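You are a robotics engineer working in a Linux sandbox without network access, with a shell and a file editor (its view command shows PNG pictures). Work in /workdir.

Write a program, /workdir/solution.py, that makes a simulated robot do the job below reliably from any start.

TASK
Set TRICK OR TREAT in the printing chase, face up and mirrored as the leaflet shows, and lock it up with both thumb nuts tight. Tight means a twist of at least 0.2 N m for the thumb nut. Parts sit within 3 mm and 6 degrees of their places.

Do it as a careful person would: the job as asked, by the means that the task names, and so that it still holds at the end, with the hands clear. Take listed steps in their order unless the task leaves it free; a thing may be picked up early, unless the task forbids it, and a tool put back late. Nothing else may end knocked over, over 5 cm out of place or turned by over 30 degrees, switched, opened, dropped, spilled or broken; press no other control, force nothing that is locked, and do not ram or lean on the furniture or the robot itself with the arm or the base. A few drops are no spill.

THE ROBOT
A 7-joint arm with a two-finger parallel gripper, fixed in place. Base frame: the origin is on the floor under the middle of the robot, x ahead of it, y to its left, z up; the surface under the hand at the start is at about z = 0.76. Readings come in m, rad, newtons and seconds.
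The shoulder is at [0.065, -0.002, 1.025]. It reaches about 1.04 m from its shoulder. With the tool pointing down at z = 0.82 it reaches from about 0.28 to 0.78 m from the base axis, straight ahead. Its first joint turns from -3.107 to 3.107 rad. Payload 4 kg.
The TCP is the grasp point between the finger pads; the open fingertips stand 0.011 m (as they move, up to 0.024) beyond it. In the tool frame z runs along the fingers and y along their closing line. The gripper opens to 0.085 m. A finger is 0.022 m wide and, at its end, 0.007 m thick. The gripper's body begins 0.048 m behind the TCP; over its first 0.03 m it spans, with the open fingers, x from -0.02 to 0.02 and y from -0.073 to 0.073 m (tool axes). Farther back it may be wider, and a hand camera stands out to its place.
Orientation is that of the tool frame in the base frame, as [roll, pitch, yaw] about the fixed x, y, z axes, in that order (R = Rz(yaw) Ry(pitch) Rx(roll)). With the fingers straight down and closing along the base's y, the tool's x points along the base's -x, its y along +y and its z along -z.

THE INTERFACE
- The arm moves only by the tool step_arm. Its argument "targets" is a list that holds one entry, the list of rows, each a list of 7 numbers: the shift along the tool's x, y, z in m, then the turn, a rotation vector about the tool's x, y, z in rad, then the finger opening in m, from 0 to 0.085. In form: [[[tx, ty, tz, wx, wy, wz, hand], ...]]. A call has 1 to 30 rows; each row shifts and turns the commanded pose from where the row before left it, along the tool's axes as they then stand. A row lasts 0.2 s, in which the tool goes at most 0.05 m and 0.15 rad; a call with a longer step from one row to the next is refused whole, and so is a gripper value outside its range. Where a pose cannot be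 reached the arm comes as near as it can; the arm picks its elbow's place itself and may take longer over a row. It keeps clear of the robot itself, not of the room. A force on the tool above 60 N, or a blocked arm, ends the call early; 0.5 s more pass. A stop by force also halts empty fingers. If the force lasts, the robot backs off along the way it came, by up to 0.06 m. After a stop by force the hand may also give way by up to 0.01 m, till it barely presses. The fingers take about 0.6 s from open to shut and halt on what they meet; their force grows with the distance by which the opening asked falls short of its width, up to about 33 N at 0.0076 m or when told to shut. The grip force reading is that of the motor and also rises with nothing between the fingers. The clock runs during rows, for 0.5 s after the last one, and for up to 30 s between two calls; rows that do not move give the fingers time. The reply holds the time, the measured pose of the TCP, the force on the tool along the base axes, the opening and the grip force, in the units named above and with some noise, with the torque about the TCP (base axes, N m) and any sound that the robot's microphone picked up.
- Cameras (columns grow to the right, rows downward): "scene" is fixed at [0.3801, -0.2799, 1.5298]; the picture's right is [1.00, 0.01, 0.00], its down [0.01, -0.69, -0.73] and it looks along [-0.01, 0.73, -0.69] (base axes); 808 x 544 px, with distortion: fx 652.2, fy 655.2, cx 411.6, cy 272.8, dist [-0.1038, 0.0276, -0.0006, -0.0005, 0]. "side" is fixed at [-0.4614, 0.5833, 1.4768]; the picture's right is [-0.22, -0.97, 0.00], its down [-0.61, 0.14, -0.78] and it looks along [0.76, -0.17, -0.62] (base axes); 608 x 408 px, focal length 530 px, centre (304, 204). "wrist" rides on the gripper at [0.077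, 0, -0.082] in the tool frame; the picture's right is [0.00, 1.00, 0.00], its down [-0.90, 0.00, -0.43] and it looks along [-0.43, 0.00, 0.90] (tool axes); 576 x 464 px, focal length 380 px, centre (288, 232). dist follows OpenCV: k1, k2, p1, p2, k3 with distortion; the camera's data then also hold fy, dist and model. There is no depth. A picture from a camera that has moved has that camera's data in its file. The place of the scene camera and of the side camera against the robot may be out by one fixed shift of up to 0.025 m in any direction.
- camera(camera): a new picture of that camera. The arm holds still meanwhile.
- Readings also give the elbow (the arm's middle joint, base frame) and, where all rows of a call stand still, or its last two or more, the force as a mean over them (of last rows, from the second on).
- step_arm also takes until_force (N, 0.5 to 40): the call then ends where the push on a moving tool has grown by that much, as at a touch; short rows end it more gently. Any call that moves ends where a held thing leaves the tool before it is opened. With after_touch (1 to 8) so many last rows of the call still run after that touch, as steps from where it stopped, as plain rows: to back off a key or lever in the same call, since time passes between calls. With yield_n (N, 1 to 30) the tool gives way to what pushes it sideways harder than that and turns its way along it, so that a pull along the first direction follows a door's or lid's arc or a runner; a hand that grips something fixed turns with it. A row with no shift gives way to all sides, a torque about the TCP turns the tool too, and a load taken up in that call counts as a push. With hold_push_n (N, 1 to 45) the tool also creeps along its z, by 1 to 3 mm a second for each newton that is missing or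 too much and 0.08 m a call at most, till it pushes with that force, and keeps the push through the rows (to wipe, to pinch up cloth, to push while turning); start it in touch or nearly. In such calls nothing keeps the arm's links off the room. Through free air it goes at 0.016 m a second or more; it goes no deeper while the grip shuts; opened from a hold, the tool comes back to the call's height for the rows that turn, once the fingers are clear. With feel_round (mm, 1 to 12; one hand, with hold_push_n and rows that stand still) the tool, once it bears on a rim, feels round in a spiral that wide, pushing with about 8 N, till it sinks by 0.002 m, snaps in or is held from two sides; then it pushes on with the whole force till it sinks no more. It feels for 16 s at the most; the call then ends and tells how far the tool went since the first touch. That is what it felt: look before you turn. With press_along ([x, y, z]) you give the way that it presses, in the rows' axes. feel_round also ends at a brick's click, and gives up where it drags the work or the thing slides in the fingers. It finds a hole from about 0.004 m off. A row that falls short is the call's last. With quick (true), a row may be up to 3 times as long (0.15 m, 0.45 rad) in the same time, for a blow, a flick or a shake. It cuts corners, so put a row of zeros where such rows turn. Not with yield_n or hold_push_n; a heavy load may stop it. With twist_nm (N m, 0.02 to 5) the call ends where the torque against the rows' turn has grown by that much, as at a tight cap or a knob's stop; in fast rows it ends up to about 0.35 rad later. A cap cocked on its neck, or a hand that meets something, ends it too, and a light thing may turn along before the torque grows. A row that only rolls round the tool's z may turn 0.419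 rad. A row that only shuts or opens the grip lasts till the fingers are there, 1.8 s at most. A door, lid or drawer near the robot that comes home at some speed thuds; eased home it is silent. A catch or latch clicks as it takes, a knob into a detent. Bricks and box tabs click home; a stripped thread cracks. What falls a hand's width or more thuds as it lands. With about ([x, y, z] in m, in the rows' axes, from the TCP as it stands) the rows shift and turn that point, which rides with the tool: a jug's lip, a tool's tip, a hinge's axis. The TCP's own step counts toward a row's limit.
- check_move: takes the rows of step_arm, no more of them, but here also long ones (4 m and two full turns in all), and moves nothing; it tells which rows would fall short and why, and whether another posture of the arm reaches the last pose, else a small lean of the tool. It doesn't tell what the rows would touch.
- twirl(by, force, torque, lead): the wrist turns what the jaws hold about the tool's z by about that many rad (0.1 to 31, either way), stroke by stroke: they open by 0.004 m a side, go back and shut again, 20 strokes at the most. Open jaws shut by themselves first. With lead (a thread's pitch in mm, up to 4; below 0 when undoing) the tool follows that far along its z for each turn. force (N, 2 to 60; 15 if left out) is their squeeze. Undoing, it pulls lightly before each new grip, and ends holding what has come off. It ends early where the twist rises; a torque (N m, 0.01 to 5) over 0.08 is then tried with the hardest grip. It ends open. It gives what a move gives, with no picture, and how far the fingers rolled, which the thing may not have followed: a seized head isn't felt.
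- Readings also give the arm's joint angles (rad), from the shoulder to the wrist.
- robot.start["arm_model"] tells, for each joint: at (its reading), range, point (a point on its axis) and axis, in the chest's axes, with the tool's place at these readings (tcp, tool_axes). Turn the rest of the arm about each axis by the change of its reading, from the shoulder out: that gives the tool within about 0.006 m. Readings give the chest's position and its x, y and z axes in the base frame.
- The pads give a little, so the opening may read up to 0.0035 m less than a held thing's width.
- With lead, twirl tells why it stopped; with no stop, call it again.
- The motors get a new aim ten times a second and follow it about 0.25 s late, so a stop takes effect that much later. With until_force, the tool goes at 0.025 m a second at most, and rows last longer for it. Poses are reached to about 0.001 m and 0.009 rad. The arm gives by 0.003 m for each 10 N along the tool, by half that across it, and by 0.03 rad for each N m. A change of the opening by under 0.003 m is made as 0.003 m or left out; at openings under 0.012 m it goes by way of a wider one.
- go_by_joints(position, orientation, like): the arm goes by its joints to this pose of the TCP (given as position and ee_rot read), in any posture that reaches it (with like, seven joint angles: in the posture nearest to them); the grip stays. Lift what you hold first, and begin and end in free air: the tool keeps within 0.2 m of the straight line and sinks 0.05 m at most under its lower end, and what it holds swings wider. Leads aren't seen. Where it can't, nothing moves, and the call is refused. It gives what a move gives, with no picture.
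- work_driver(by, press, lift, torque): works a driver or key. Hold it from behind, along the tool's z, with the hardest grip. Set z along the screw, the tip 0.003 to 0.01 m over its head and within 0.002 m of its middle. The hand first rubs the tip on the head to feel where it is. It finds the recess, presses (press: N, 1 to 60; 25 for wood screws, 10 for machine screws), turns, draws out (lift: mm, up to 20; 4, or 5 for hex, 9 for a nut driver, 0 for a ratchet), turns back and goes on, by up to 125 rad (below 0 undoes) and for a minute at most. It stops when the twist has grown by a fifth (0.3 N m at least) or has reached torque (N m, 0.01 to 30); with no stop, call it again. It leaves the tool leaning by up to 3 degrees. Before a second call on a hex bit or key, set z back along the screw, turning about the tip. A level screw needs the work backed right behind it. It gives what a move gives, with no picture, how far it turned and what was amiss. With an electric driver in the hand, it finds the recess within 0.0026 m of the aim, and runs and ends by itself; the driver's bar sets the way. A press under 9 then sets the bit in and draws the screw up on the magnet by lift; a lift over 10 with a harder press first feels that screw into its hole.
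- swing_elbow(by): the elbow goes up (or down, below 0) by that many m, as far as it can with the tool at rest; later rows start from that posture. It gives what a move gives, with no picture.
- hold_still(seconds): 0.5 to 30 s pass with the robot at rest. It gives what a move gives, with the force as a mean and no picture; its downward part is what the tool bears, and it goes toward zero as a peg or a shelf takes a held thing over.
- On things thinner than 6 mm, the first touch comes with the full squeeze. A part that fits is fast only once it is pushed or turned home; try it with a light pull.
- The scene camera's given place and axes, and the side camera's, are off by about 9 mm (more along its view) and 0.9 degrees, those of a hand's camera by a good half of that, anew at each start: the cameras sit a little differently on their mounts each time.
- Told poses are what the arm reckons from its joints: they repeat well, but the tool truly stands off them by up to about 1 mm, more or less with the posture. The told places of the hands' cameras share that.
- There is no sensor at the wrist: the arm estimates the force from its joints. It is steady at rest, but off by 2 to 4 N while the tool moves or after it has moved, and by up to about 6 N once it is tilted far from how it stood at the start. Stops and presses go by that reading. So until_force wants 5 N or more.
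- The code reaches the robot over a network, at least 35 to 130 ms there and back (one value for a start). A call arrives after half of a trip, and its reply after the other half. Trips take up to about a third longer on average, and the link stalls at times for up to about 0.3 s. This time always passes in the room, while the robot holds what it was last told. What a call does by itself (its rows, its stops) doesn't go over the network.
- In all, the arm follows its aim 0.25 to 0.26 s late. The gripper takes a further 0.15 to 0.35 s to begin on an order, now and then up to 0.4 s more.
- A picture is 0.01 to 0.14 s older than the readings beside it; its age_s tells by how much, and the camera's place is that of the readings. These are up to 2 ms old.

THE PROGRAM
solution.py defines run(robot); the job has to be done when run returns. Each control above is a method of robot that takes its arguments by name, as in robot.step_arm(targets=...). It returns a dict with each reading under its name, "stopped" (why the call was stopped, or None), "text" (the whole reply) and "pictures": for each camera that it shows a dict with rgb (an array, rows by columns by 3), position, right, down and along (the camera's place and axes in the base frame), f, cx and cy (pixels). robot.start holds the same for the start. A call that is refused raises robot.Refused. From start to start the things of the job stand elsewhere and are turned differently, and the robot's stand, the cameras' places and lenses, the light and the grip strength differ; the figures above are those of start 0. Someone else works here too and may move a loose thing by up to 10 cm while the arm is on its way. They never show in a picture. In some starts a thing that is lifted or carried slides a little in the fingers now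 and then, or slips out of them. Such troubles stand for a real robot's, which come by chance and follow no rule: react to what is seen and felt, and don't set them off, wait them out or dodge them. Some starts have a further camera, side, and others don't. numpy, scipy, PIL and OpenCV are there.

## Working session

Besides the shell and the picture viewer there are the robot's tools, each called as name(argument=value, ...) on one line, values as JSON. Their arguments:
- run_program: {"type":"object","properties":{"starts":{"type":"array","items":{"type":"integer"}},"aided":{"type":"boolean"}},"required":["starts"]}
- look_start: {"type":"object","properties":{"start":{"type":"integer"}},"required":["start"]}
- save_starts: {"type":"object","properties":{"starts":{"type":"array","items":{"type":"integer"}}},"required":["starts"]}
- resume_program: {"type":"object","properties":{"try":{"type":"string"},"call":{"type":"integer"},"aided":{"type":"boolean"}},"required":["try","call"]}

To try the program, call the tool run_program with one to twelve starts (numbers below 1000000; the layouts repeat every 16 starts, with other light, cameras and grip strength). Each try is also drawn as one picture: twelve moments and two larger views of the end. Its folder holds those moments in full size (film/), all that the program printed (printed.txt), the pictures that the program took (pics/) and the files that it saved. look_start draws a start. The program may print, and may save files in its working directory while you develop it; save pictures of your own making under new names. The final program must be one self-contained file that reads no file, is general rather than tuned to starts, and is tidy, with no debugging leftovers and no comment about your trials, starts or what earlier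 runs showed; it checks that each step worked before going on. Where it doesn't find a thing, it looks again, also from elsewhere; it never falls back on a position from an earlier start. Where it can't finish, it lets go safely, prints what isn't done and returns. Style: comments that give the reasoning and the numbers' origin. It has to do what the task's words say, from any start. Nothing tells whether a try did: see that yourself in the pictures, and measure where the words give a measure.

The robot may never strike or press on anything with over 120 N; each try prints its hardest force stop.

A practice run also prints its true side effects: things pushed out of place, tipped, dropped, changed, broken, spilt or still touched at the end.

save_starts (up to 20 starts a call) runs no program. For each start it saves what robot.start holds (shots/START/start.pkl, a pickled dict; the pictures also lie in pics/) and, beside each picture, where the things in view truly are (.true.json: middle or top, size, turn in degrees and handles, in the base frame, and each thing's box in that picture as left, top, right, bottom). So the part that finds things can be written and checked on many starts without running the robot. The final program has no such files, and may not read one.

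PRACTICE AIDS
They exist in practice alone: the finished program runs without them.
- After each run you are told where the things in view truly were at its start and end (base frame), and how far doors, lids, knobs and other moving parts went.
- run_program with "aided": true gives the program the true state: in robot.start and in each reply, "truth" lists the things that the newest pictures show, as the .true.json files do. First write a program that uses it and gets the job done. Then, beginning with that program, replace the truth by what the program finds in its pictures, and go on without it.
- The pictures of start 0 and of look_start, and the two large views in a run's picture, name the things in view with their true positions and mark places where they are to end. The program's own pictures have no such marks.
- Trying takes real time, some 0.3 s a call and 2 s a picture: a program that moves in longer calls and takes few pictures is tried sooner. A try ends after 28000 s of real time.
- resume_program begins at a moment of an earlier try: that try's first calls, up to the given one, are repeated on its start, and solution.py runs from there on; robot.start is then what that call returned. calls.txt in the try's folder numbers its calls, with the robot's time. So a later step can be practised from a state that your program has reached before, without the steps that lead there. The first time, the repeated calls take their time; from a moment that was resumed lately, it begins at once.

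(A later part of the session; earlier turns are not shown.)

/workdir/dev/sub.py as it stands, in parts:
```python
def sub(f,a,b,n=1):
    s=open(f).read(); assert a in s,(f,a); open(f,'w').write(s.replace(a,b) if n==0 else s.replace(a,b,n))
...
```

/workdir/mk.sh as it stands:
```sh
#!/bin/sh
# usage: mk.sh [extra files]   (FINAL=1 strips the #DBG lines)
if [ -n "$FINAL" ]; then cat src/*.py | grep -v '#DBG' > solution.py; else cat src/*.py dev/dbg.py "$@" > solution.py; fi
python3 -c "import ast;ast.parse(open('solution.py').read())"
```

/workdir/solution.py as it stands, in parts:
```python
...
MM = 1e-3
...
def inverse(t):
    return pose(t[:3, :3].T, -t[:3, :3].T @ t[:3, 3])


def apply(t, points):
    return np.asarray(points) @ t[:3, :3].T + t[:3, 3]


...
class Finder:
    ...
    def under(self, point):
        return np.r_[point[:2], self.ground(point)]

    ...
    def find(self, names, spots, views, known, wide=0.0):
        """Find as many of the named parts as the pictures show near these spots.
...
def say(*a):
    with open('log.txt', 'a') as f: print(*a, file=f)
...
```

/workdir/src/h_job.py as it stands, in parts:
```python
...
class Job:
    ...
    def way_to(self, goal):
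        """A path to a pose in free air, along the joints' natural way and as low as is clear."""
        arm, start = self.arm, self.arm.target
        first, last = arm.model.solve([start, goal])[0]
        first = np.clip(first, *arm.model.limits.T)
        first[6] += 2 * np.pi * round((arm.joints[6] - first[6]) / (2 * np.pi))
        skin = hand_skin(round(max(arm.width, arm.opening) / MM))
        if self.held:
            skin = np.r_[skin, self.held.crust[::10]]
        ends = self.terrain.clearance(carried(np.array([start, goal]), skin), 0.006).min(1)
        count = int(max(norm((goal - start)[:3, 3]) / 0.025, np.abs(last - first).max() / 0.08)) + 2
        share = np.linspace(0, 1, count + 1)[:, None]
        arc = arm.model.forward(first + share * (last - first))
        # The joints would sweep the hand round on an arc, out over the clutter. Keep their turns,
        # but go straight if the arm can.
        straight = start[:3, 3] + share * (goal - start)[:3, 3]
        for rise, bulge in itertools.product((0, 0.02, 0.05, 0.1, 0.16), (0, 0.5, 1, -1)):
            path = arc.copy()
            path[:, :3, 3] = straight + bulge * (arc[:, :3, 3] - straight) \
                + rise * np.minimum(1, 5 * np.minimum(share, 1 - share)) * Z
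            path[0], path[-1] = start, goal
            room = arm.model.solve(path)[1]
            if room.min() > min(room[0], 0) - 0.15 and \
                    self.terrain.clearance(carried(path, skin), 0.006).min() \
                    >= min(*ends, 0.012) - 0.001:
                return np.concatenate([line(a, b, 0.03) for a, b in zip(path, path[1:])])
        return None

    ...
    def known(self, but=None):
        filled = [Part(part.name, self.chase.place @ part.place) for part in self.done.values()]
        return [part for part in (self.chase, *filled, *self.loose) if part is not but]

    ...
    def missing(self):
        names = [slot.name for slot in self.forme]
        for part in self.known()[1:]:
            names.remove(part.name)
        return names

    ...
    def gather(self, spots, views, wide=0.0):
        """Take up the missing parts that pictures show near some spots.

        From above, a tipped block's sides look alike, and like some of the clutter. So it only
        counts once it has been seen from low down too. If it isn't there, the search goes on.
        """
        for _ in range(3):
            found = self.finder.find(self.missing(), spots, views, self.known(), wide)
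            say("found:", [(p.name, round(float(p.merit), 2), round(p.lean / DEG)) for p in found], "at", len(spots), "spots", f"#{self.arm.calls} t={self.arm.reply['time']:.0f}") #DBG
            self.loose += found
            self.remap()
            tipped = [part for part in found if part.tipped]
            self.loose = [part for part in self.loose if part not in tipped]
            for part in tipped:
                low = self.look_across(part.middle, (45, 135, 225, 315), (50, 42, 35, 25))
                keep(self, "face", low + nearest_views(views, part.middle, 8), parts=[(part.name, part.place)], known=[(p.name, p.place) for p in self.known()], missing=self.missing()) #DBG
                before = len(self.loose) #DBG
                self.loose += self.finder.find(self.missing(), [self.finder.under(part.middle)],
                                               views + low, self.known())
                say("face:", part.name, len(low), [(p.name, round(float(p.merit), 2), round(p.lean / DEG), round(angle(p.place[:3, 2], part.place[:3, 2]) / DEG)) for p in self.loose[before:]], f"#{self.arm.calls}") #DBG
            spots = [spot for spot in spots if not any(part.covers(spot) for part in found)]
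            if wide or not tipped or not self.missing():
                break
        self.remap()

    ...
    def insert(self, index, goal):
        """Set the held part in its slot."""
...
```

```bash
cd /workdir && cat dev/sub.py && grep -n "BOARD_HALF\b.*=\|BOARD_TOP.*=" src/c_shapes.py; python3 - <<'E'
import sys; sys.path.insert(0,'dev')
from sub import *
f='src/h_job.py'
sub(f,'''                before = len(self.loose) #DBG
                self.loose += self.finder.find(self.missing(), [self.finder.under(part.middle)],
                                               views + low, self.known())
''','''                before = len(self.loose) #DBG
                spot = self.finder.under(part.middle)
                seen = self.finder.find(self.missing(), [spot], views + low, self.known())
                # Off the board, printed packets among the clutter reach a merit of 0.57.
                self.loose += [p for p in seen if p.merit > 0.6 or spot[2] > self.board[2, 3]]
''')
sub(f,'''                    >= min(*ends, 0.012) - 0.001:
                return np''','''                    >= min(*ends, 0.012) - 0.001:
                if self.held: say("  way", rise, bulge, (apply(inverse(self.board), path[:, :3, 3])[[0, -1], 1] / MM).round(), (apply(inverse(self.board), path[:, :3, 3])[:, 1].min() / MM).round(), (apply(inverse(self.board), path[:, :3, 3])[:, 2].max() / MM).round()) #DBG
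                return np''')
E
./mk.sh && grep -c . solution.py
```

```text
def sub(f,a,b,n=1):
    s=open(f).read(); assert a in s,(f,a); open(f,'w').write(s.replace(a,b) if n==0 else s.replace(a,b,n))
def between(f,a,b,new):
    s=open(f).read(); i=s.index(a); j=s.index(b,i) if b else len(s); open(f,'w').write(s[:i]+new+s[j:])
248:BOARD_HALF, BOARD_TOP = np.array([370, 115]) * MM, 6 * MM
1927
```

run_program(starts=[110,206,301,412,521,618,710,820,935,1027,1134,1245], aided=false)

```text
start 110: the program ran to its end; ended at 2180 s after 939 calls; force stops 0; side effects: none; picture: runs/034_start110/film.png
truly, at the start (base frame, m): spacing bar middle [0.628, 0.204, 0.772], turned 17.0 degrees; spacing bar middle [0.425, 0.301, 0.773], turned -40.0 degrees; wood letter block middle [0.371, 0.366, 0.778], turned 66.0 degrees; wood letter block middle [0.12, 0.75, 0.778], turned -77.0 degrees; wood letter block middle [0.404, 0.658, 0.775], turned -49.0 degrees; wood letter block middle [0.533, 0.375, 0.778], turned 10.0 degrees; wood letter block middle [0.225, 0.844, 0.774], turned -154.0 degrees; pumpkin block middle [0.621, 0.356, 0.778], turned -70.0 degrees; wood letter block middle [0.171, 0.665, 0.778], turned -96.0 degrees; wood letter block middle [0.687, 0.349, 0.778], turned -21.0 degrees; bat block middle [0.246, 0.539, 0.778], turned 156.0 degrees; wood letter block middle [0.286, 0.735, 0.778], turned -5.0 degrees; wood letter block middle [0.562, 0.511, 0.773], turned -146.0 degrees; wood letter block middle [0.713, 0.267, 0.772], turned 75.0 degrees; wood letter block middle [0.109, 0.648, 0.778], turned 67.0 degrees; wood letter block middle [0.438, 0.405, 0.778], turned 151.0 degrees
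truly, at the end (base frame, m): spacing bar middle [0.359, 0.493, 0.78], turned -45.0 degrees; spacing bar middle [0.392, 0.526, 0.78], turned 135.0 degrees; wood letter block middle [0.381, 0.569, 0.788], turned -45.0 degrees; wood letter block middle [0.396, 0.554, 0.788], turned -45.0 degrees; wood letter block middle [0.408, 0.542, 0.788], turned 135.0 degrees; wood letter block middle [0.421, 0.529, 0.788], turned -45.0 degrees; wood letter block middle [0.37, 0.448, 0.788], turned -45.0 degrees; pumpkin block middle [0.349, 0.536, 0.788], turned -45.0 degrees; wood letter block middle [0.366, 0.519, 0.788], turned -45.0 degrees; wood letter block middle [0.381, 0.503, 0.788], turned 135.0 degrees; bat block middle [0.4, 0.485, 0.788], turned -45.0 degrees; wood letter block middle [0.313, 0.504, 0.788], turned -45.0 degrees; wood letter block middle [0.328, 0.489, 0.788], turned -45.0 degrees; wood letter block middle [0.341, 0.477, 0.788], turned -45.0 degrees; wood letter block middle [0.355, 0.463, 0.788], turned -45.0 degrees; wood letter block middle [0.436, 0.514, 0.788], turned -45.0 degrees
Trying again: the part slipped out of the fingers.
Trying again: the part slipped out of the fingers.
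Trying again: the part slipped out of the fingers.
The forme is set and locked up.

start 206: the program ran to its end; ended at 1821 s after 771 calls; force stops 0; side effects: none; picture: runs/034_start206/film.png
truly, at the start (base frame, m): spacing bar middle [0.628, 0.204, 0.772], turned 17.0 degrees; spacing bar middle [0.425, 0.301, 0.773], turned -40.0 degrees; wood letter block middle [0.37, 0.366, 0.778], turned 66.0 degrees; wood letter block middle [0.12, 0.75, 0.778], turned -77.0 degrees; wood letter block middle [0.404, 0.658, 0.775], turned -49.0 degrees; wood letter block middle [0.533, 0.375, 0.778], turned 10.0 degrees; wood letter block middle [0.224, 0.844, 0.774], turned -154.0 degrees; pumpkin block middle [0.621, 0.357, 0.778], turned -70.0 degrees; wood letter block middle [0.171, 0.665, 0.778], turned -96.0 degrees; wood letter block middle [0.686, 0.349, 0.778], turned -20.0 degrees; bat block middle [0.246, 0.539, 0.778], turned 156.0 degrees; wood letter block middle [0.286, 0.735, 0.778], turned -5.0 degrees; wood letter block middle [0.562, 0.512, 0.773], turned -146.0 degrees; wood letter block middle [0.713, 0.268, 0.772], turned 75.0 degrees; wood letter block middle [0.109, 0.648, 0.778], turned 67.0 degrees; wood letter block middle [0.438, 0.405, 0.778], turned 151.0 degrees
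truly, at the end (base frame, m): spacing bar middle [0.36, 0.492, 0.78], turned -45.0 degrees; spacing bar middle [0.392, 0.525, 0.78], turned 135.0 degrees; wood letter block middle [0.382, 0.569, 0.788], turned -45.0 degrees; wood letter block middle [0.397, 0.553, 0.788], turned -45.0 degrees; wood letter block middle [0.409, 0.542, 0.788], turned 135.0 degrees; wood letter block middle [0.366, 0.519, 0.788], turned -45.0 degrees; wood letter block middle [0.371, 0.448, 0.788], turned -44.0 degrees; pumpkin block middle [0.349, 0.535, 0.788], turned -45.0 degrees; wood letter block middle [0.356, 0.463, 0.788], turned -45.0 degrees; wood letter block middle [0.382, 0.503, 0.788], turned -45.0 degrees; bat block middle [0.4, 0.484, 0.788], turned -45.0 degrees; wood letter block middle [0.314, 0.504, 0.788], turned -45.0 degrees; wood letter block middle [0.329, 0.49, 0.788], turned -45.0 degrees; wood letter block middle [0.342, 0.477, 0.788], turned -45.0 degrees; wood letter block middle [0.422, 0.529, 0.788], turned -45.0 degrees; wood letter block middle [0.437, 0.514, 0.788], turned -45.0 degrees
The forme is set and locked up.

start 301: the program ran to its end; ended at 2143 s after 938 calls; force stops 0; side effects: none; picture: runs/034_start301/film.png
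truly, at the start (base frame, m): spacing bar middle [0.588, 0.146, 0.772], turned 122.0 degrees; spacing bar middle [0.685, 0.271, 0.773], turned -9.0 degrees; wood letter block middle [0.261, 0.555, 0.778], turned 95.0 degrees; wood letter block middle [0.467, 0.494, 0.778], turned 72.0 degrees; wood letter block middle [0.31, 0.663, 0.778], turned 37.0 degrees; wood letter block middle [0.515, 0.45, 0.778], turned -43.0 degrees; wood letter block middle [0.455, 0.558, 0.77], turned 49.0 degrees; pumpkin block middle [0.482, 0.348, 0.778], turned -3.0 degrees; wood letter block middle [0.148, 0.587, 0.778], turned -12.0 degrees; wood letter block middle [0.441, 0.276, 0.778], turned 27.0 degrees; bat block middle [0.31, 0.6, 0.778], turned -45.0 degrees; wood letter block middle [0.156, 0.831, 0.772], turned -176.0 degrees; wood letter block middle [0.212, 0.445, 0.778], turned -120.0 degrees; wood letter block middle [0.581, 0.414, 0.772], turned -108.0 degrees; wood letter block middle [0.073, 0.602, 0.778], turned 8.0 degrees; wood letter block middle [0.412, 0.571, 0.776], turned 143.0 degrees
truly, at the end (base frame, m): spacing bar middle [0.357, 0.49, 0.78], turned -45.0 degrees; spacing bar middle [0.324, 0.456, 0.78], turned 135.0 degrees; wood letter block middle [0.346, 0.533, 0.788], turned -45.0 degrees; wood letter block middle [0.362, 0.518, 0.788], turned -45.0 degrees; wood letter block middle [0.373, 0.506, 0.788], turned 135.0 degrees; wood letter block middle [0.32, 0.427, 0.788], turned -45.0 degrees; wood letter block middle [0.335, 0.413, 0.788], turned -45.0 degrees; pumpkin block middle [0.314, 0.5, 0.788], turned -45.0 degrees; wood letter block middle [0.386, 0.493, 0.788], turned -45.0 degrees; wood letter block middle [0.346, 0.467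, 0.788], turned 135.0 degrees; bat block middle [0.365, 0.448, 0.788], turned -45.0 degrees; wood letter block middle [0.401, 0.478, 0.788], turned -45.0 degrees; wood letter block middle [0.293, 0.454, 0.788], turned -45.0 degrees; wood letter block middle [0.306, 0.441, 0.788], turned -45.0 degrees; wood letter block middle [0.33, 0.483, 0.788], turned -45.0 degrees; wood letter block middle [0.279, 0.468, 0.788], turned -45.0 degrees
Trying again: the I didn't go down into its place.
Trying again: the C has left its place.
Trying again: the nut has come off its stud.
Trying again: the part slipped out of the fingers.
The forme is set and locked up.

start 412: the program ran to its end; ended at 1842 s after 772 calls; force stops 0; side effects: none; picture: runs/034_start412/film.png
truly, at the start (base frame, m): spacing bar middle [0.467, -0.056, 0.773], turned -63.0 degrees; spacing bar middle [0.597, -0.121, 0.773], turned 48.0 degrees; wood letter block middle [0.652, 0.263, 0.775], turned 74.0 degrees; wood letter block middle [0.452, 0.399, 0.778], turned -131.0 degrees; wood letter block middle [0.478, 0.339, 0.778], turned -93.0 degrees; wood letter block middle [0.584, 0.041, 0.778], turned 75.0 degrees; wood letter block middle [0.51, 0.294, 0.778], turned 22.0 degrees; pumpkin block middle [0.45, 0.068, 0.778], turned -167.0 degrees; wood letter block middle [0.405, 0.502, 0.777], turned -76.0 degrees; wood letter block middle [0.628, -0.244, 0.772], turned -90.0 degrees; bat block middle [0.656, 0.391, 0.775], turned -83.0 degrees; wood letter block middle [0.626, 0.501, 0.778], turned -100.0 degrees; wood letter block middle [0.541, 0.41, 0.778], turned -155.0 degrees; wood letter block middle [0.412, -0.151, 0.778], turned -142.0 degrees; wood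 letter block middle [0.553, 0.586, 0.772], turned 93.0 degrees; wood letter block middle [0.663, -0.042, 0.77], turned 167.0 degrees
truly, at the end (base frame, m): spacing bar middle [0.502, 0.193, 0.78], turned 90.0 degrees; spacing bar middle [0.549, 0.193, 0.78], turned -90.0 degrees; wood letter block middle [0.573, 0.23, 0.788], turned -90.0 degrees; wood letter block middle [0.572, 0.209, 0.788], turned -90.0 degrees; wood letter block middle [0.573, 0.192, 0.788], turned 90.0 degrees; wood letter block middle [0.572, 0.174, 0.788], turned -90.0 degrees; wood letter block middle [0.572, 0.153, 0.788], turned -90.0 degrees; pumpkin block middle [0.526, 0.23, 0.788], turned -90.0 degrees; wood letter block middle [0.478, 0.175, 0.788], turned -90.0 degrees; wood letter block middle [0.525, 0.184, 0.788], turned 90.0 degrees; bat block middle [0.525, 0.158, 0.788], turned -90.0 degrees; wood letter block middle [0.479, 0.233, 0.788], turned -90.0 degrees; wood letter block middle [0.479, 0.213, 0.788], turned -90.0 degrees; wood letter block middle [0.478, 0.194, 0.788], turned -90.0 degrees; wood letter block middle [0.526, 0.207, 0.788], turned -90.0 degrees; wood letter block middle [0.478, 0.154, 0.788], turned -90.0 degrees
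Trying again: the fingers shut to 20 mm, not 30.
The forme is set and locked up.

start 521: the program ran to its end; ended at 1890 s after 809 calls; force stops 0; side effects: none; picture: runs/034_start521/film.png
truly, at the start (base frame, m): spacing bar middle [0.655, 0.248, 0.773], turned -155.0 degrees; spacing bar middle [0.642, 0.362, 0.772], turned -161.0 degrees; wood letter block middle [0.044, 0.68, 0.778], turned 133.0 degrees; wood letter block middle [0.392, 0.617, 0.769], turned -156.0 degrees; wood letter block middle [0.147, 0.611, 0.778], turned -140.0 degrees; wood letter block middle [0.477, 0.319, 0.778], turned 94.0 degrees; wood letter block middle [0.187, 0.722, 0.778], turned -177.0 degrees; pumpkin block middle [0.554, 0.219, 0.778], turned -160.0 degrees; wood letter block middle [0.258, 0.73, 0.776], turned 153.0 degrees; wood letter block middle [0.539, 0.459, 0.775], turned -169.0 degrees; bat block middle [0.162, 0.829, 0.772], turned 76.0 degrees; wood letter block middle [0.239, 0.413, 0.778], turned 107.0 degrees; wood letter block middle [0.476, 0.487, 0.778], turned -139.0 degrees; wood letter block middle [0.575, 0.115, 0.772], turned 63.0 degrees; wood letter block middle [0.169, 0.547, 0.778], turned -150.0 degrees; wood letter block middle [0.482, 0.207, 0.778], turned 62.0 degrees
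truly, at the end (base frame, m): spacing bar middle [0.324, 0.456, 0.78], turned 135.0 degrees; spacing bar middle [0.357, 0.489, 0.78], turned 135.0 degrees; wood letter block middle [0.347, 0.532, 0.788], turned -45.0 degrees; wood letter block middle [0.362, 0.517, 0.788], turned -45.0 degrees; wood letter block middle [0.374, 0.505, 0.788], turned 135.0 degrees; wood letter block middle [0.331, 0.482, 0.788], turned -45.0 degrees; wood letter block middle [0.335, 0.412, 0.788], turned -45.0 degrees; pumpkin block middle [0.314, 0.499, 0.788], turned -45.0 degrees; wood letter block middle [0.32, 0.426, 0.788], turned -45.0 degrees; wood letter block middle [0.346, 0.466, 0.788], turned 135.0 degrees; bat block middle [0.365, 0.448, 0.788], turned -45.0 degrees; wood letter block middle [0.279, 0.468, 0.788], turned -45.0 degrees; wood letter block middle [0.293, 0.453, 0.788], turned -45.0 degrees; wood letter block middle [0.307, 0.44, 0.788], turned -45.0 degrees; wood letter block middle [0.386, 0.493, 0.788], turned -45.0 degrees; wood letter block middle [0.401, 0.478, 0.788], turned -45.0 degrees
The forme is set and locked up.

start 618: the program ran to its end; ended at 2016 s after 863 calls; force stops 0; side effects: none; picture: runs/034_start618/film.png
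truly, at the start (base frame, m): spacing bar middle [0.391, 0.31, 0.773], turned 28.0 degrees; spacing bar middle [0.532, 0.352, 0.773], turned -58.0 degrees; wood letter block middle [0.265, 0.376, 0.776], turned 125.0 degrees; wood letter block middle [0.203, 0.566, 0.778], turned 11.0 degrees; wood letter block middle [0.215, 0.677, 0.778], turned 113.0 degrees; wood letter block middle [0.635, 0.366, 0.772], turned -170.0 degrees; wood letter block middle [0.424, 0.593, 0.77], turned -134.0 degrees; pumpkin block middle [0.596, 0.214, 0.772], turned 42.0 degrees; wood letter block middle [0.042, 0.804, 0.772], turned -10.0 degrees; wood letter block middle [0.496, 0.436, 0.778], turned -68.0 degrees; bat block middle [0.229, 0.756, 0.776], turned -84.0 degrees; wood letter block middle [0.187, 0.467, 0.778], turned 113.0 degrees; wood letter block middle [0.098, 0.648, 0.778], turned -104.0 degrees; wood letter block middle [0.506, 0.312, 0.778], turned -110.0 degrees; wood letter block middle [0.043, 0.634, 0.778], turned 126.0 degrees; wood letter block middle [0.456, 0.211, 0.778], turned 56.0 degrees
truly, at the end (base frame, m): spacing bar middle [0.289, 0.492, 0.78], turned -45.0 degrees; spacing bar middle [0.322, 0.526, 0.78], turned 135.0 degrees; wood letter block middle [0.312, 0.569, 0.788], turned -45.0 degrees; wood letter block middle [0.327, 0.553, 0.788], turned -45.0 degrees; wood letter block middle [0.339, 0.542, 0.788], turned -45.0 degrees; wood letter block middle [0.296, 0.519, 0.788], turned -45.0 degrees; wood letter block middle [0.3, 0.448, 0.788], turned -45.0 degrees; pumpkin block middle [0.279, 0.536, 0.788], turned -45.0 degrees; wood letter block middle [0.285, 0.463, 0.788], turned -45.0 degrees; wood letter block middle [0.312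, 0.503, 0.788], turned -45.0 degrees; bat block middle [0.33, 0.485, 0.788], turned -45.0 degrees; wood letter block middle [0.366, 0.514, 0.788], turned -45.0 degrees; wood letter block middle [0.259, 0.49, 0.788], turned -45.0 degrees; wood letter block middle [0.272, 0.477, 0.788], turned -45.0 degrees; wood letter block middle [0.351, 0.529, 0.788], turned -45.0 degrees; wood letter block middle [0.244, 0.504, 0.788], turned -45.0 degrees
Trying again: the I isn't lying as it was.
Trying again: the part slipped out of the fingers.
Trying again: the part slipped out of the fingers.
Trying again: the part slipped out of the fingers.
The forme is set and locked up.

start 710: the program ran to its end; ended at 1708 s after 710 calls; force stops 0; side effects: none; picture: runs/034_start710/film.png
truly, at the start (base frame, m): spacing bar middle [0.498, 0.201, 0.773], turned 48.0 degrees; spacing bar middle [0.591, 0.41, 0.772], turned 34.0 degrees; wood letter block middle [0.178, 0.646, 0.778], turned 176.0 degrees; wood letter block middle [0.15, 0.567, 0.778], turned -149.0 degrees; wood letter block middle [0.296, 0.632, 0.778], turned -40.0 degrees; wood letter block middle [0.476, 0.252, 0.778], turned -46.0 degrees; wood letter block middle [0.01, 0.666, 0.778], turned -170.0 degrees; pumpkin block middle [0.367, 0.303, 0.778], turned 165.0 degrees; wood letter block middle [0.23, 0.588, 0.778], turned 49.0 degrees; wood letter block middle [0.216, 0.429, 0.777], turned 99.0 degrees; bat block middle [0.412, 0.578, 0.776], turned 23.0 degrees; wood letter block middle [0.036, 0.779, 0.77], turned -51.0 degrees; wood letter block middle [0.22, 0.696, 0.778], turned -32.0 degrees; wood letter block middle [0.655, 0.33, 0.776], turned -95.0 degrees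; wood letter block middle [0.131, 0.661, 0.778], turned -52.0 degrees; wood letter block middle [0.467, 0.401, 0.778], turned 122.0 degrees
truly, at the end (base frame, m): spacing bar middle [0.288, 0.492, 0.78], turned -45.0 degrees; spacing bar middle [0.321, 0.525, 0.78], turned -45.0 degrees; wood letter block middle [0.31, 0.569, 0.788], turned -45.0 degrees; wood letter block middle [0.326, 0.553, 0.788], turned -45.0 degrees; wood letter block middle [0.337, 0.542, 0.788], turned 135.0 degrees; wood letter block middle [0.35, 0.529, 0.788], turned -45.0 degrees; wood letter block middle [0.242, 0.504, 0.788], turned -45.0 degrees; pumpkin block middle [0.277, 0.535, 0.788], turned -45.0 degrees; wood letter block middle [0.283, 0.463, 0.788], turned -45.0 degrees; wood letter block middle [0.31, 0.503, 0.788], turned 135.0 degrees; bat block middle [0.328, 0.484, 0.788], turned -45.0 degrees; wood letter block middle [0.298, 0.448, 0.788], turned -45.0 degrees; wood letter block middle [0.257, 0.49, 0.788], turned -45.0 degrees; wood letter block middle [0.27, 0.477, 0.788], turned -45.0 degrees; wood letter block middle [0.294, 0.519, 0.788], turned -45.0 degrees; wood letter block middle [0.365, 0.514, 0.788], turned -46.0 degrees
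Trying again: the part slipped out of the fingers.
The forme is set and locked up.

start 820: the program ran to its end; ended at 1864 s after 817 calls; force stops 0; side effects: none; picture: runs/034_start820/film.png
truly, at the start (base frame, m): spacing bar middle [0.689, -0.063, 0.773], turned -180.0 degrees; spacing bar middle [0.806, 0.048, 0.773], turned 101.0 degrees; wood letter block middle [0.261, 0.388, 0.778], turned 137.0 degrees; wood letter block middle [0.532, 0.321, 0.778], turned -67.0 degrees; wood letter block middle [0.34, 0.557, 0.772], turned 105.0 degrees; wood letter block middle [0.906, 0.008, 0.776], turned 141.0 degrees; wood letter block middle [0.367, 0.274, 0.778], turned 67.0 degrees; pumpkin block middle [0.689, 0.056, 0.778], turned 73.0 degrees; wood letter block middle [0.481, 0.418, 0.778], turned -140.0 degrees; wood letter block middle [0.761, -0.032, 0.778], turned 9.0 degrees; bat block middle [0.687, 0.224, 0.777], turned -114.0 degrees; wood letter block middle [0.394, 0.487, 0.778], turned -157.0 degrees; wood letter block middle [0.601, 0.313, 0.776], turned -28.0 degrees; wood letter block middle [0.823, -0.102, 0.775], turned 23.0 degrees; wood letter block middle [0.219, 0.413, 0.772], turned -33.0 degrees; wood letter block middle [0.481, 0.271, 0.778], turned 170.0 degrees
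truly, at the end (base frame, m): spacing bar middle [0.568, 0.208, 0.78], turned 135.0 degrees; spacing bar middle [0.535, 0.174, 0.78], turned 135.0 degrees; wood letter block middle [0.558, 0.251, 0.788], turned -45.0 degrees; wood letter block middle [0.573, 0.235, 0.788], turned -45.0 degrees; wood letter block middle [0.585, 0.224, 0.788], turned -45.0 degrees; wood letter block middle [0.532, 0.146, 0.788], turned -45.0 degrees; wood letter block middle [0.612, 0.196, 0.788], turned -45.0 degrees; pumpkin block middle [0.525, 0.217, 0.788], turned -45.0 degrees; wood letter block middle [0.542, 0.201, 0.788], turned -45.0 degrees; wood letter block middle [0.558, 0.185, 0.788], turned -45.0 degrees; bat block middle [0.576, 0.166, 0.788], turned -45.0 degrees; wood letter block middle [0.49, 0.186, 0.788], turned -45.0 degrees; wood letter block middle [0.505, 0.172, 0.788], turned -45.0 degrees; wood letter block middle [0.518, 0.159, 0.788], turned -45.0 degrees; wood letter block middle [0.598, 0.211, 0.788], turned -45.0 degrees; wood letter block middle [0.546, 0.13, 0.788], turned -45.0 degrees
Trying again: the lock isn't lying as it was.
The forme is set and locked up.

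start 935: the program ran to its end; ended at 1808 s after 798 calls; force stops 0; side effects: none; picture: runs/034_start935/film.png
truly, at the start (base frame, m): spacing bar middle [0.722, 0.2, 0.767], turned -45.0 degrees; spacing bar middle [0.521, 0.062, 0.773], turned 140.0 degrees; wood letter block middle [0.234, 0.443, 0.772], turned -68.0 degrees; wood letter block middle [0.26, 0.345, 0.778], turned -172.0 degrees; wood letter block middle [0.341, 0.529, 0.772], turned -93.0 degrees; wood letter block middle [0.694, -0.096, 0.778], turned -157.0 degrees; wood letter block middle [0.38, 0.272, 0.778], turned -145.0 degrees; pumpkin block middle [0.665, 0.256, 0.775], turned -2.0 degrees; wood letter block middle [0.434, 0.464, 0.778], turned -169.0 degrees; wood letter block middle [0.767, -0.074, 0.778], turned 143.0 degrees; bat block middle [0.458, 0.116, 0.777], turned -59.0 degrees; wood letter block middle [0.348, 0.342, 0.778], turned 161.0 degrees; wood letter block middle [0.412, 0.397, 0.778], turned 28.0 degrees; wood letter block middle [0.689, 0.067, 0.778], turned 136.0 degrees; wood letter block middle [0.402, 0.198, 0.778], turned 111.0 degrees; wood letter block middle [0.803, 0.125, 0.772], turned -135.0 degrees
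truly, at the end (base frame, m): spacing bar middle [0.536, 0.174, 0.78], turned -45.0 degrees; spacing bar middle [0.569, 0.207, 0.78], turned -45.0 degrees; wood letter block middle [0.559, 0.251, 0.788], turned -45.0 degrees; wood letter block middle [0.574, 0.235, 0.788], turned -45.0 degrees; wood letter block middle [0.586, 0.224, 0.788], turned -45.0 degrees; wood letter block middle [0.532, 0.145, 0.788], turned -45.0 degrees; wood letter block middle [0.491, 0.186, 0.788], turned -45.0 degrees; pumpkin block middle [0.526, 0.218, 0.788], turned -45.0 degrees; wood letter block middle [0.598, 0.211, 0.788], turned -45.0 degrees; wood letter block middle [0.559, 0.185, 0.788], turned 135.0 degrees; bat block middle [0.577, 0.167, 0.788], turned -45.0 degrees; wood letter block middle [0.547, 0.13, 0.788], turned -45.0 degrees; wood letter block middle [0.505, 0.172, 0.788], turned -45.0 degrees; wood letter block middle [0.518, 0.159, 0.788], turned -45.0 degrees; wood letter block middle [0.543, 0.201, 0.788], turned -45.0 degrees; wood letter block middle [0.613, 0.196, 0.788], turned -45.0 degrees
Trying again: the part slipped out of the fingers.
Trying again: the part slipped out of the fingers.
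The forme is set and locked up.

start 1027: the program ran to its end; ended at 1512 s after 635 calls; force stops 0; side effects: none; picture: runs/034_start1027/film.png
truly, at the start (base frame, m): spacing bar middle [0.622, 0.111, 0.771], turned -179.0 degrees; spacing bar middle [0.533, 0.34, 0.773], turned -52.0 degrees; wood letter block middle [0.117, 0.659, 0.778], turned -58.0 degrees; wood letter block middle [0.211, 0.674, 0.778], turned -153.0 degrees; wood letter block middle [0.331, 0.56, 0.778], turned 142.0 degrees; wood letter block middle [0.543, 0.079, 0.778], turned -22.0 degrees; wood letter block middle [0.096, 0.723, 0.772], turned -80.0 degrees; pumpkin block middle [0.484, 0.101, 0.778], turned -27.0 degrees; wood letter block middle [0.156, 0.417, 0.777], turned -66.0 degrees; wood letter block middle [0.495, 0.417, 0.777], turned 118.0 degrees; bat block middle [0.254, 0.598, 0.778], turned -101.0 degrees; wood letter block middle [0.298, 0.3, 0.778], turned -38.0 degrees; wood letter block middle [0.259, 0.511, 0.778], turned 92.0 degrees; wood letter block middle [0.394, 0.174, 0.772], turned -135.0 degrees; wood letter block middle [0.341, 0.252, 0.778], turned -14.0 degrees; wood letter block middle [0.499, 0.255, 0.778], turned -114.0 degrees
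truly, at the end (base frame, m): spacing bar middle [0.323, 0.386, 0.78], turned -45.0 degrees; spacing bar middle [0.356, 0.419, 0.78], turned 135.0 degrees; wood letter block middle [0.346, 0.462, 0.788], turned -45.0 degrees; wood letter block middle [0.361, 0.447, 0.788], turned -45.0 degrees; wood letter block middle [0.373, 0.435, 0.788], turned -45.0 degrees; wood letter block middle [0.385, 0.422, 0.788], turned -45.0 degrees; wood letter block middle [0.4, 0.407, 0.788], turned -45.0 degrees; pumpkin block middle [0.313, 0.429, 0.788], turned -45.0 degrees; wood letter block middle [0.319, 0.356, 0.788], turned -46.0 degrees; wood letter block middle [0.346, 0.396, 0.788], turned 135.0 degrees; bat block middle [0.364, 0.378, 0.788], turned -46.0 degrees; wood letter block middle [0.334, 0.342, 0.788], turned -46.0 degrees; wood letter block middle [0.292, 0.383, 0.788], turned -45.0 degrees; wood letter block middle [0.305, 0.37, 0.788], turned -45.0 degrees; wood letter block middle [0.33, 0.412, 0.788], turned -45.0 degrees; wood letter block middle [0.278, 0.398, 0.788], turned -45.0 degrees
The forme is set and locked up.

start 1134: the program ran to its end; ended at 1900 s after 816 calls; force stops 0; side effects: none; picture: runs/034_start1134/film.png
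truly, at the start (base frame, m): spacing bar middle [0.628, 0.204, 0.772], turned 17.0 degrees; spacing bar middle [0.425, 0.301, 0.773], turned -40.0 degrees; wood letter block middle [0.37, 0.366, 0.778], turned 66.0 degrees; wood letter block middle [0.12, 0.75, 0.778], turned -77.0 degrees; wood letter block middle [0.404, 0.658, 0.775], turned -49.0 degrees; wood letter block middle [0.533, 0.375, 0.778], turned 10.0 degrees; wood letter block middle [0.224, 0.844, 0.774], turned -154.0 degrees; pumpkin block middle [0.621, 0.357, 0.778], turned -70.0 degrees; wood letter block middle [0.171, 0.665, 0.778], turned -96.0 degrees; wood letter block middle [0.686, 0.349, 0.778], turned -20.0 degrees; bat block middle [0.246, 0.539, 0.778], turned 156.0 degrees; wood letter block middle [0.286, 0.735, 0.778], turned -5.0 degrees; wood letter block middle [0.562, 0.512, 0.773], turned -146.0 degrees; wood letter block middle [0.713, 0.268, 0.772], turned 75.0 degrees; wood letter block middle [0.109, 0.648, 0.778], turned 67.0 degrees; wood letter block middle [0.438, 0.405, 0.778], turned 151.0 degrees
truly, at the end (base frame, m): spacing bar middle [0.36, 0.492, 0.78], turned -45.0 degrees; spacing bar middle [0.392, 0.525, 0.78], turned 135.0 degrees; wood letter block middle [0.382, 0.568, 0.788], turned -45.0 degrees; wood letter block middle [0.397, 0.553, 0.788], turned -45.0 degrees; wood letter block middle [0.409, 0.541, 0.788], turned 135.0 degrees; wood letter block middle [0.366, 0.518, 0.788], turned -45.0 degrees; wood letter block middle [0.37, 0.447, 0.788], turned -46.0 degrees; pumpkin block middle [0.349, 0.535, 0.788], turned -45.0 degrees; wood letter block middle [0.355, 0.462, 0.788], turned -45.0 degrees; wood letter block middle [0.382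, 0.502, 0.788], turned 135.0 degrees; bat block middle [0.4, 0.484, 0.788], turned -45.0 degrees; wood letter block middle [0.315, 0.504, 0.788], turned -45.0 degrees; wood letter block middle [0.329, 0.489, 0.788], turned -45.0 degrees; wood letter block middle [0.342, 0.476, 0.788], turned -45.0 degrees; wood letter block middle [0.422, 0.528, 0.788], turned -45.0 degrees; wood letter block middle [0.437, 0.513, 0.788], turned -45.0 degrees
Trying again: the lock isn't lying as it was.
The forme is set and locked up.

start 1245: the program ran to its end; ended at 1703 s after 724 calls; force stops 0; side effects: none; picture: runs/034_start1245/film.png
truly, at the start (base frame, m): spacing bar middle [0.588, 0.146, 0.772], turned 122.0 degrees; spacing bar middle [0.685, 0.271, 0.773], turned -9.0 degrees; wood letter block middle [0.261, 0.555, 0.778], turned 95.0 degrees; wood letter block middle [0.466, 0.494, 0.778], turned 72.0 degrees; wood letter block middle [0.309, 0.663, 0.778], turned 37.0 degrees; wood letter block middle [0.515, 0.45, 0.778], turned -43.0 degrees; wood letter block middle [0.455, 0.558, 0.77], turned 49.0 degrees; pumpkin block middle [0.482, 0.348, 0.778], turned -3.0 degrees; wood letter block middle [0.148, 0.587, 0.778], turned -12.0 degrees; wood letter block middle [0.441, 0.276, 0.778], turned 27.0 degrees; bat block middle [0.309, 0.6, 0.778], turned -45.0 degrees; wood letter block middle [0.156, 0.831, 0.772], turned -176.0 degrees; wood letter block middle [0.212, 0.446, 0.778], turned -120.0 degrees; wood letter block middle [0.581, 0.415, 0.772], turned -108.0 degrees; wood letter block middle [0.073, 0.602, 0.778], turned 8.0 degrees; wood letter block middle [0.412, 0.571, 0.776], turned 143.0 degrees
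truly, at the end (base frame, m): spacing bar middle [0.356, 0.49, 0.78], turned -45.0 degrees; spacing bar middle [0.322, 0.457, 0.78], turned 135.0 degrees; wood letter block middle [0.345, 0.533, 0.788], turned -45.0 degrees; wood letter block middle [0.36, 0.518, 0.788], turned -45.0 degrees; wood letter block middle [0.372, 0.506, 0.788], turned 135.0 degrees; wood letter block middle [0.319, 0.428, 0.788], turned -45.0 degrees; wood letter block middle [0.333, 0.413, 0.788], turned -45.0 degrees; pumpkin block middle [0.313, 0.5, 0.788], turned -45.0 degrees; wood letter block middle [0.385, 0.493, 0.788], turned -45.0 degrees; wood letter block middle [0.345, 0.468, 0.788], turned -45.0 degrees; bat block middle [0.363, 0.449, 0.788], turned -45.0 degrees; wood letter block middle [0.4, 0.479, 0.788], turned -45.0 degrees; wood letter block middle [0.292, 0.454, 0.788], turned -45.0 degrees; wood letter block middle [0.305, 0.441, 0.788], turned -45.0 degrees; wood letter block middle [0.329, 0.484, 0.788], turned -45.0 degrees; wood letter block middle [0.278, 0.469, 0.788], turned -45.0 degrees
Trying again: the I doesn't sit right.
The forme is set and locked up.
```

```bash
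cd /workdir; cat runs/034_start*/log.txt | grep "  way" | awk '{print $2,$3}' | sort | uniq -c; echo; python3 - <<'E'
import glob,re
rows=[]
for r in sorted(glob.glob('runs/034_start*')):
    for l in open(r+'/log.txt'):
        if l.startswith('  way'):
            n=[float(x) for x in re.findall(r'-?\d+\.?\d*',l)]
            rows.append((r[5:],*n))
print(len(rows))
for r in rows:
    if r[5]<min(r[3],r[4],-60)-8 or r[6]>150: print(r)
import numpy as np
print(np.percentile([r[6] for r in rows],[10,50,90,99]))
E
grep -B12 -A6 "FAILED the I didn't\|FAILED the C has" runs/034_start301/log.txt | cut -c1-200
```

```text
     14 0 -1
    283 0 0
      1 0 0.5
      1 0 1
      4 0.02 0
      2 0.05 0.5

305
('034_start820', 0.0, -1.0, 97.0, 30.0, 4.0, 151.0)
('034_start935', 0.0, -1.0, -40.0, 13.0, -40.0, 174.0)
[ 84.    94.    97.   112.92]
pick I lean 1 last True tilt 7 t=331 #173 seen I 0.76 [ 0.21  0.07  0.04 -0.06  0.03  0.28]
  width 29.9 of 30.0 [ 0.15  0.44  0.16 -0.11 -0.12  0.07] [-1.4  0.4 -1.3]
  way 0 0 [114.  47.] 47.0 95.0
  in hand 0.79 [ 0.08 -0.05 -0.01  0.02  0.07  0.03] or 0.79 [ 0.08 -0.05 -0.01  0.02  0.07  0.03]
  chase 0.65 [-0.53 -0.38  0.   -0.   -0.   -0.01]
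  part [ 0.45  0.96 39.9  -0.05  0.03 -0.05] room -0.1
  in hand 0.82 [-0.02 -0.01 -0.02  0.04  0.06  0.01] or 0.82 [-0.02 -0.01 -0.02  0.04  0.06  0.01]
  chase 0.69 [ 0.33  0.35 -0.    0.    0.    0.02]
  part [ 0.18  0.01 17.6  -0.09 -0.04 -0.06] room -0.1
   stop step_arm stopped in row 12: the force on the tool changed by as much as was asked; the commanded pose now lies on the row's line, as far along as the tool got [-0.5  0.3 -0.7]
  down #189 [ 0.33  0.24  3.89 -0.03 -0.1  -0.02] [-0.5  0.3 -0.7]
  home [ 0.26  0.45  3.59 -0.03  0.01 -0.02] [-1.9 -2.6  8.2]
FAILED the I didn't go down into its place #190 t=364
  way 0 0 [ 47. -23.] -23.0 108.0
  in hand 0.85 [ 0.    0.04 -0.01  0.05  0.04 -0.02] or 0.85 [ 0.    0.04 -0.01  0.05  0.04 -0.02]
   stop step_arm stopped in row 13: the force on the tool changed by as much as was asked; the commanded pose now lies on the row's line, as far along as the tool got [ 0.1  1.  -0.5]
  down [ 0.17  0.5   4.47 -0.02  0.09  0.3 ] [ 0.1  1.  -0.5]
found: [('I', 0.85, 0)] at 1 spots #217 t=429
  chase 0.69 [ 0.55 -0.13 -0.    0.    0.    0.03]
  set bar bar 0.89 [-0.25 -0.18 -0.01 -0.01 -0.01  0.24]
  set bar bar 0.88 [ 0.35  0.13 -0.08  0.01  0.03 -0.15]
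  set K K 0.81 [ 0.6  -0.31  0.09 -0.    0.01 -0.32]
  set C I 0.22 [-2.09 -2.61  0.   -0.   -0.01 -0.31]
FAILED the C has left its place #226 t=443
found: [] at 1 spots #244 t=476
stock: dropped []
found: [('C', 0.81, 0)] at 27 spots #259 t=524
stock: missing []
  chase 0.77 [-0.66  0.1  -0.    0.    0.    0.04]
  set bar bar 0.9 [-0.3  -0.08 -0.14 -0.02  0.01  0.11]
```

```bash
cd /workdir && export OMP_NUM_THREADS=1 OPENCV_FOR_THREADS_NUM=1; cat > dev/strip.py <<'E'
import sys,glob,os
from PIL import Image,ImageDraw
run=sys.argv[1]; lo,hi=int(sys.argv[2]),int(sys.argv[3])
fs=sorted(glob.glob(f'runs/{run}/pics/*wrist.png'),key=lambda f:int(os.path.basename(f).split('_')[0]))
cams=[l.split() for l in open(f'runs/{run}/calls.txt') if 'camera' in l]
sel=[(f,c[0]) for f,c in zip(fs[1:],cams) if lo<=int(c[0])<=hi][:12]
W,H=432,348
im=Image.new('RGB',(W*4,H*((len(sel)+3)//4)))
for k,(f,c) in enumerate(sel):
    p=Image.open(f).convert('RGB').resize((W,H)); ImageDraw.Draw(p).text((4,4),c,fill=(0,255,0)); im.paste(p,(W*(k%4),H*(k//4)))
if os.path.exists('view/a.png'): os.remove('view/a.png')
im.save('view/a.png')
E
python3 dev/strip.py 034_start301 160 212; grep -n "pick C" -A16 runs/034_start301/log.txt | head -40 | cut -c1-170
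```

```text
47:pick C lean 1 last True tilt 1 t=282 #146 seen C 0.81 [-0.86 -0.21 -0.02 -0.1   0.03  1.  ]
48-  width 29.9 of 30.0 [ 0.12 -0.33 -0.66 -0.03 -0.01 -0.09] [-0.6 -0.2 -0.6]
49-  way 0 0 [105.  47.] 47.0 95.0
50-  in hand 0.67 [-0.58 -0.13 -0.    0.02 -0.04 -0.17] or 0.67 [-0.58 -0.13 -0.    0.02 -0.04 -0.17]
51-  chase 0.66 [-0.58 -0.04  0.   -0.   -0.   -0.07]
52-  part [ 0.87  1.04 39.9   0.05 -0.04  0.  ] room 2.8
53-  in hand 0.62 [-0.01 -0.05 -0.    0.   -0.03 -0.05] or 0.62 [-0.01 -0.05 -0.    0.   -0.03 -0.05]
54-  chase 0.66 [ 0.44  0.29 -0.    0.    0.    0.  ]
55-  part [-0.12  0.18 16.7   0.03 -0.01  0.07] room 2.8
56-  down #159 [-0.37  0.46 -0.5   0.05 -0.1   0.08] [-0.6 -0.8  0.6]
57-  home [-0.37  0.46 -0.5   0.05 -0.1   0.08] [-0.6 -0.8  0.6]
58-  slid [-0.12  0.11 -0.59  0.05 -0.21  0.08] [ 2.1 -1.9  0.1]
59-  chase 0.71 [-0.22  0.14 -0.   -0.   -0.   -0.07]
60-  set C C 0.84 [ 0.72  0.06  0.02  0.    0.02 -0.19]
61--- done 4 #165
62-pick I lean 1 last True tilt 7 t=331 #173 seen I 0.76 [ 0.21  0.07  0.04 -0.06  0.03  0.28]
63-  width 29.9 of 30.0 [ 0.15  0.44  0.16 -0.11 -0.12  0.07] [-1.4  0.4 -1.3]
--
94:pick C lean 0 last False tilt 0 t=544 #269 seen C 0.78 [-0.29 -0.33  0.01  0.02  0.06  0.16]
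95-  width 29.9 of 30.0 [-0.51  0.26  0.1  -0.26  0.14  0.05] [ 0.4  0.2 -0.1]
96-  way 0 0 [-8. 23.] -8.0 85.0
97-  in hand 0.81 [ 1.32  0.1   0.03  0.06 -0.02 -0.02] or 0.81 [ 1.32  0.1   0.03  0.06 -0.02 -0.02]
98-   stop step_arm stopped in row 15: the force on the tool changed by as much as was asked; the commanded pose now lies on the row's line, as far along as the tool got 
99-  down [ 0.22 -0.06  1.57  0.03 -0.02  0.04] [ 1.1  0.3 -0.6]
100--- done 3 #286
101-found: [('C', 0.82, 0)] at 1 spots #298 t=597
102:pick C lean 0 last True tilt 0 t=605 #302 seen C 0.79 [ 0.09  0.22 -0.04 -0.02 -0.08 -0.01]
103-  width 29.9 of 30.0 [-0.01  0.25  0.37  0.22 -0.11  0.07] [-0.2  0.3 -1.2]
104-  way 0 0 [28. 47.] 28.0 94.0
105-   resync [-0.98  0.73 -0.88  0.23 -0.06 -0.03]
106-  in hand 0.67 [-0.22 -0.03 -0.02 -0.02  0.01  0.05] or 0.67 [-0.22 -0.03 -0.02 -0.02  0.01  0.05]
107-  chase 0.73 [ 0.37  0.17 -0.   -0.   -0.   -0.14]
108-  part [-1.02 -0.21 39.13  0.25  0.06  0.06] room 1.8
109-  in hand 0.65 [-0.   -0.02 -0.02 -0.04  0.01  0.05] or 0.65 [-0.   -0.02 -0.02 -0.04  0.01  0.05]
110-  chase 0.72 [-0.07 -0.14  0.   -0.   -0.   -0.05]
111-  part [ 0.95  0.23 17.37 -0.1  -0.1   0.12] room 1.8
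112-  down #314 [ 0.78  0.73 -0.23 -0.15 -0.03  0.17] [0.4 0.7 2.6]
113-  home [ 0.78  0.73 -0.23 -0.15 -0.03  0.17] [0.4 0.7 2.6]
114-  slid [ 0.61  0.65 -0.02 -0.08 -0.14  0.06] [ 2.  -1.3  1.1]
115-  chase 0.76 [-0.12 -0.06  0.    0.    0.    0.15]
```

View /workdir/view/a.png

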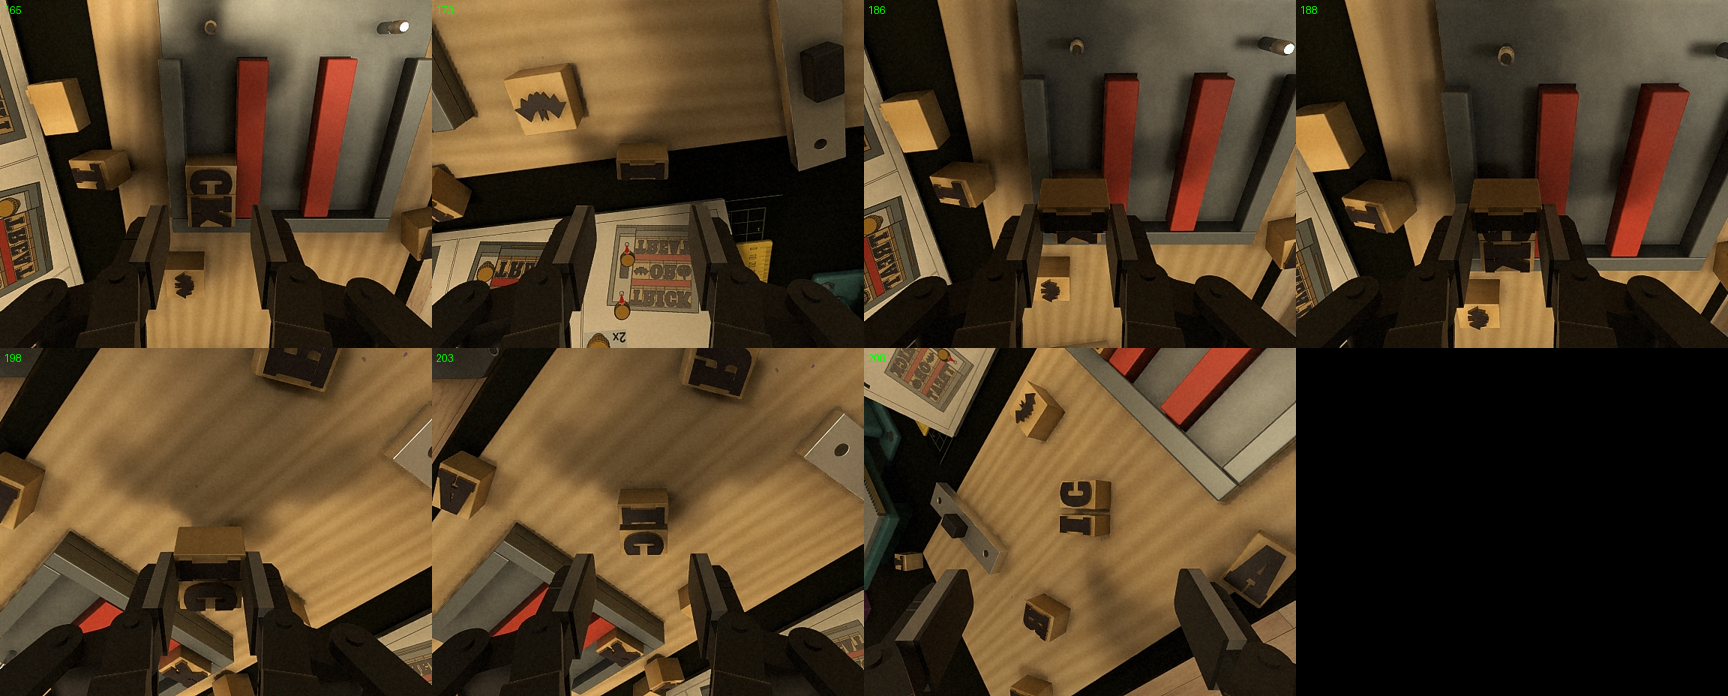

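```bash
cd /workdir && for r in runs/034_start* runs/030_start* runs/027_start*; do grep -A12 "^pick I .*last True" $r/log.txt | grep "room" | head -1 | awk -v r=$r '{printf "%s %s; ", substr(r,6), $NF}'; done; echo; grep -n "^pick I" -A14 runs/034_start1245/log.txt | head -24 | cut -c1-170; grep -n "TWO_WAY\b.*=\|^GLYPHS" -A1 src/c_shapes.py | cut -c1-160; python3 - <<'E'
import re
s=open('src/c_shapes.py').read()
print(re.findall(r'"(\w+)": \((\d+\.?\d*)',s))
E
```

```text
034_start1027 2.0; 034_start110 1.8; 034_start1134 1.9; 034_start1245 -0.3; 034_start206 1.8; 034_start301 -0.1; 034_start412 2.3; 034_start521 2.2; 034_start618 2.0; 034_start710 2.6; 034_start820 1.8; 034_start935 2.3; 030_start1014 2.4; 030_start2025 2.1; 030_start3044 2.6; 030_start4051 3.1; 030_start5063 2.0; 030_start60 2.1; 030_start6074 -0.6; 030_start61 2.5; 030_start62 1.5; 030_start63 2.4; 030_start7086 1.7; 030_start8089 2.4; 027_start48 2.0; 027_start49 1.2; 027_start50 2.2; 027_start51 3.0; 027_start52 2.9; 027_start53 -0.7; 027_start54 2.7; 027_start55 2.4; 027_start56 2.1; 027_start57 2.1; 027_start58 2.7; 027_start59 2.3; 
62:pick I lean 1 last True tilt 6 t=363 #183 seen I 0.79 [  -0.09   -0.19   -0.05    0.35    1.95 -179.85]
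63-  width 30.1 of 30.0 [-0.01  0.14 -0.22  0.08  0.16  0.29] [-0.7  0.2 -0.7]
64-  way 0 0 [114.  47.] 47.0 95.0
65-  in hand 0.79 [-0.05 -0.04  0.   -0.07  0.02  0.06] or 0.79 [-0.05 -0.04  0.   -0.07  0.02  0.06]
66-  chase 0.67 [-0.27  0.12 -0.   -0.   -0.   -0.09]
67-  part [ 0.35  0.66 40.01 -0.09 -0.19  0.06] room -0.3
68-  in hand 0.8 [-0.04  0.01 -0.   -0.05  0.02  0.07] or 0.8 [-0.04  0.01 -0.   -0.05  0.02  0.07]
69-  chase 0.66 [ 0.18 -0.2  -0.    0.    0.    0.07]
70-  part [-0.13 -0.57 17.18  0.14  0.03 -0.06] room -0.3
71-   stop step_arm stopped in row 11: the force on the tool changed by as much as was asked; the commanded pose now lies on the row's line, as far along as the tool got 
72-  down #199 [ 0.15 -0.03  3.27  0.03 -0.02 -0.05] [-0.9 -0.3  1.4]
73-  home [ 0.15 -0.03  3.27  0.03 -0.02 -0.05] [-0.9 -0.3  1.4]
74-  slid [ 3.3   0.25  3.27  0.03 -0.2  -0.16] [ 1.7 -5.8  8.1]
75-  chase 0.67 [-0.26  0.34 -0.   -0.   -0.   -0.16]
76-  set I E 0.6 [ 1.86  0.33  0.04 -0.01 -0.    0.38]
--
79:pick I lean 0 last True tilt 0 t=437 #225 seen I 0.81 [-0.04  0.03  0.04 -0.   -0.01 -0.4 ]
80-  width 30.1 of 30.0 [-0.08 -0.17  0.25  0.23  0.01 -0.13] [-0.5  0.3  0. ]
81-  way 0 0 [47. 47.] 47.0 104.0
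82-  in hand 0.81 [-0.38 -0.05 -0.01 -0.    0.03 -0.01] or 0.81 [-0.38 -0.05 -0.01 -0.    0.03 -0.01]
83-  chase 0.75 [-0.11 -0.03  0.    0.    0.    0.07]
84-  part [ 0.67 -0.24 39.78 -0.15 -0.12 -0.16] room 1.9
85-  in hand 0.79 [ 0.01 -0.   -0.01 -0.01  0.02  0.02] or 0.79 [ 0.01 -0.   -0.01 -0.01  0.02  0.02]
86-  chase 0.78 [-0.16 -0.14  0.   -0.   -0.   -0.15]
141:GLYPHS = {
142-    "K": (24, [(-10.8, 12.5), (10.8, 12.5), (10.8, 7.3), (9.3, 7.3), (9.3, -7.3), (10.8, -7.3),
--
245:TWO_WAY = ("bar", "lock", "I", "O")                   # alike after half a turn
246-CHASE = SHAPES["chase"] = chase_shape()
[('K', '24'), ('C', '19'), ('I', '14'), ('R', '22'), ('T', '20'), ('O', '23'), ('A', '21'), ('E', '16'), ('pumpkin', '25'), ('bat', '29')]
```

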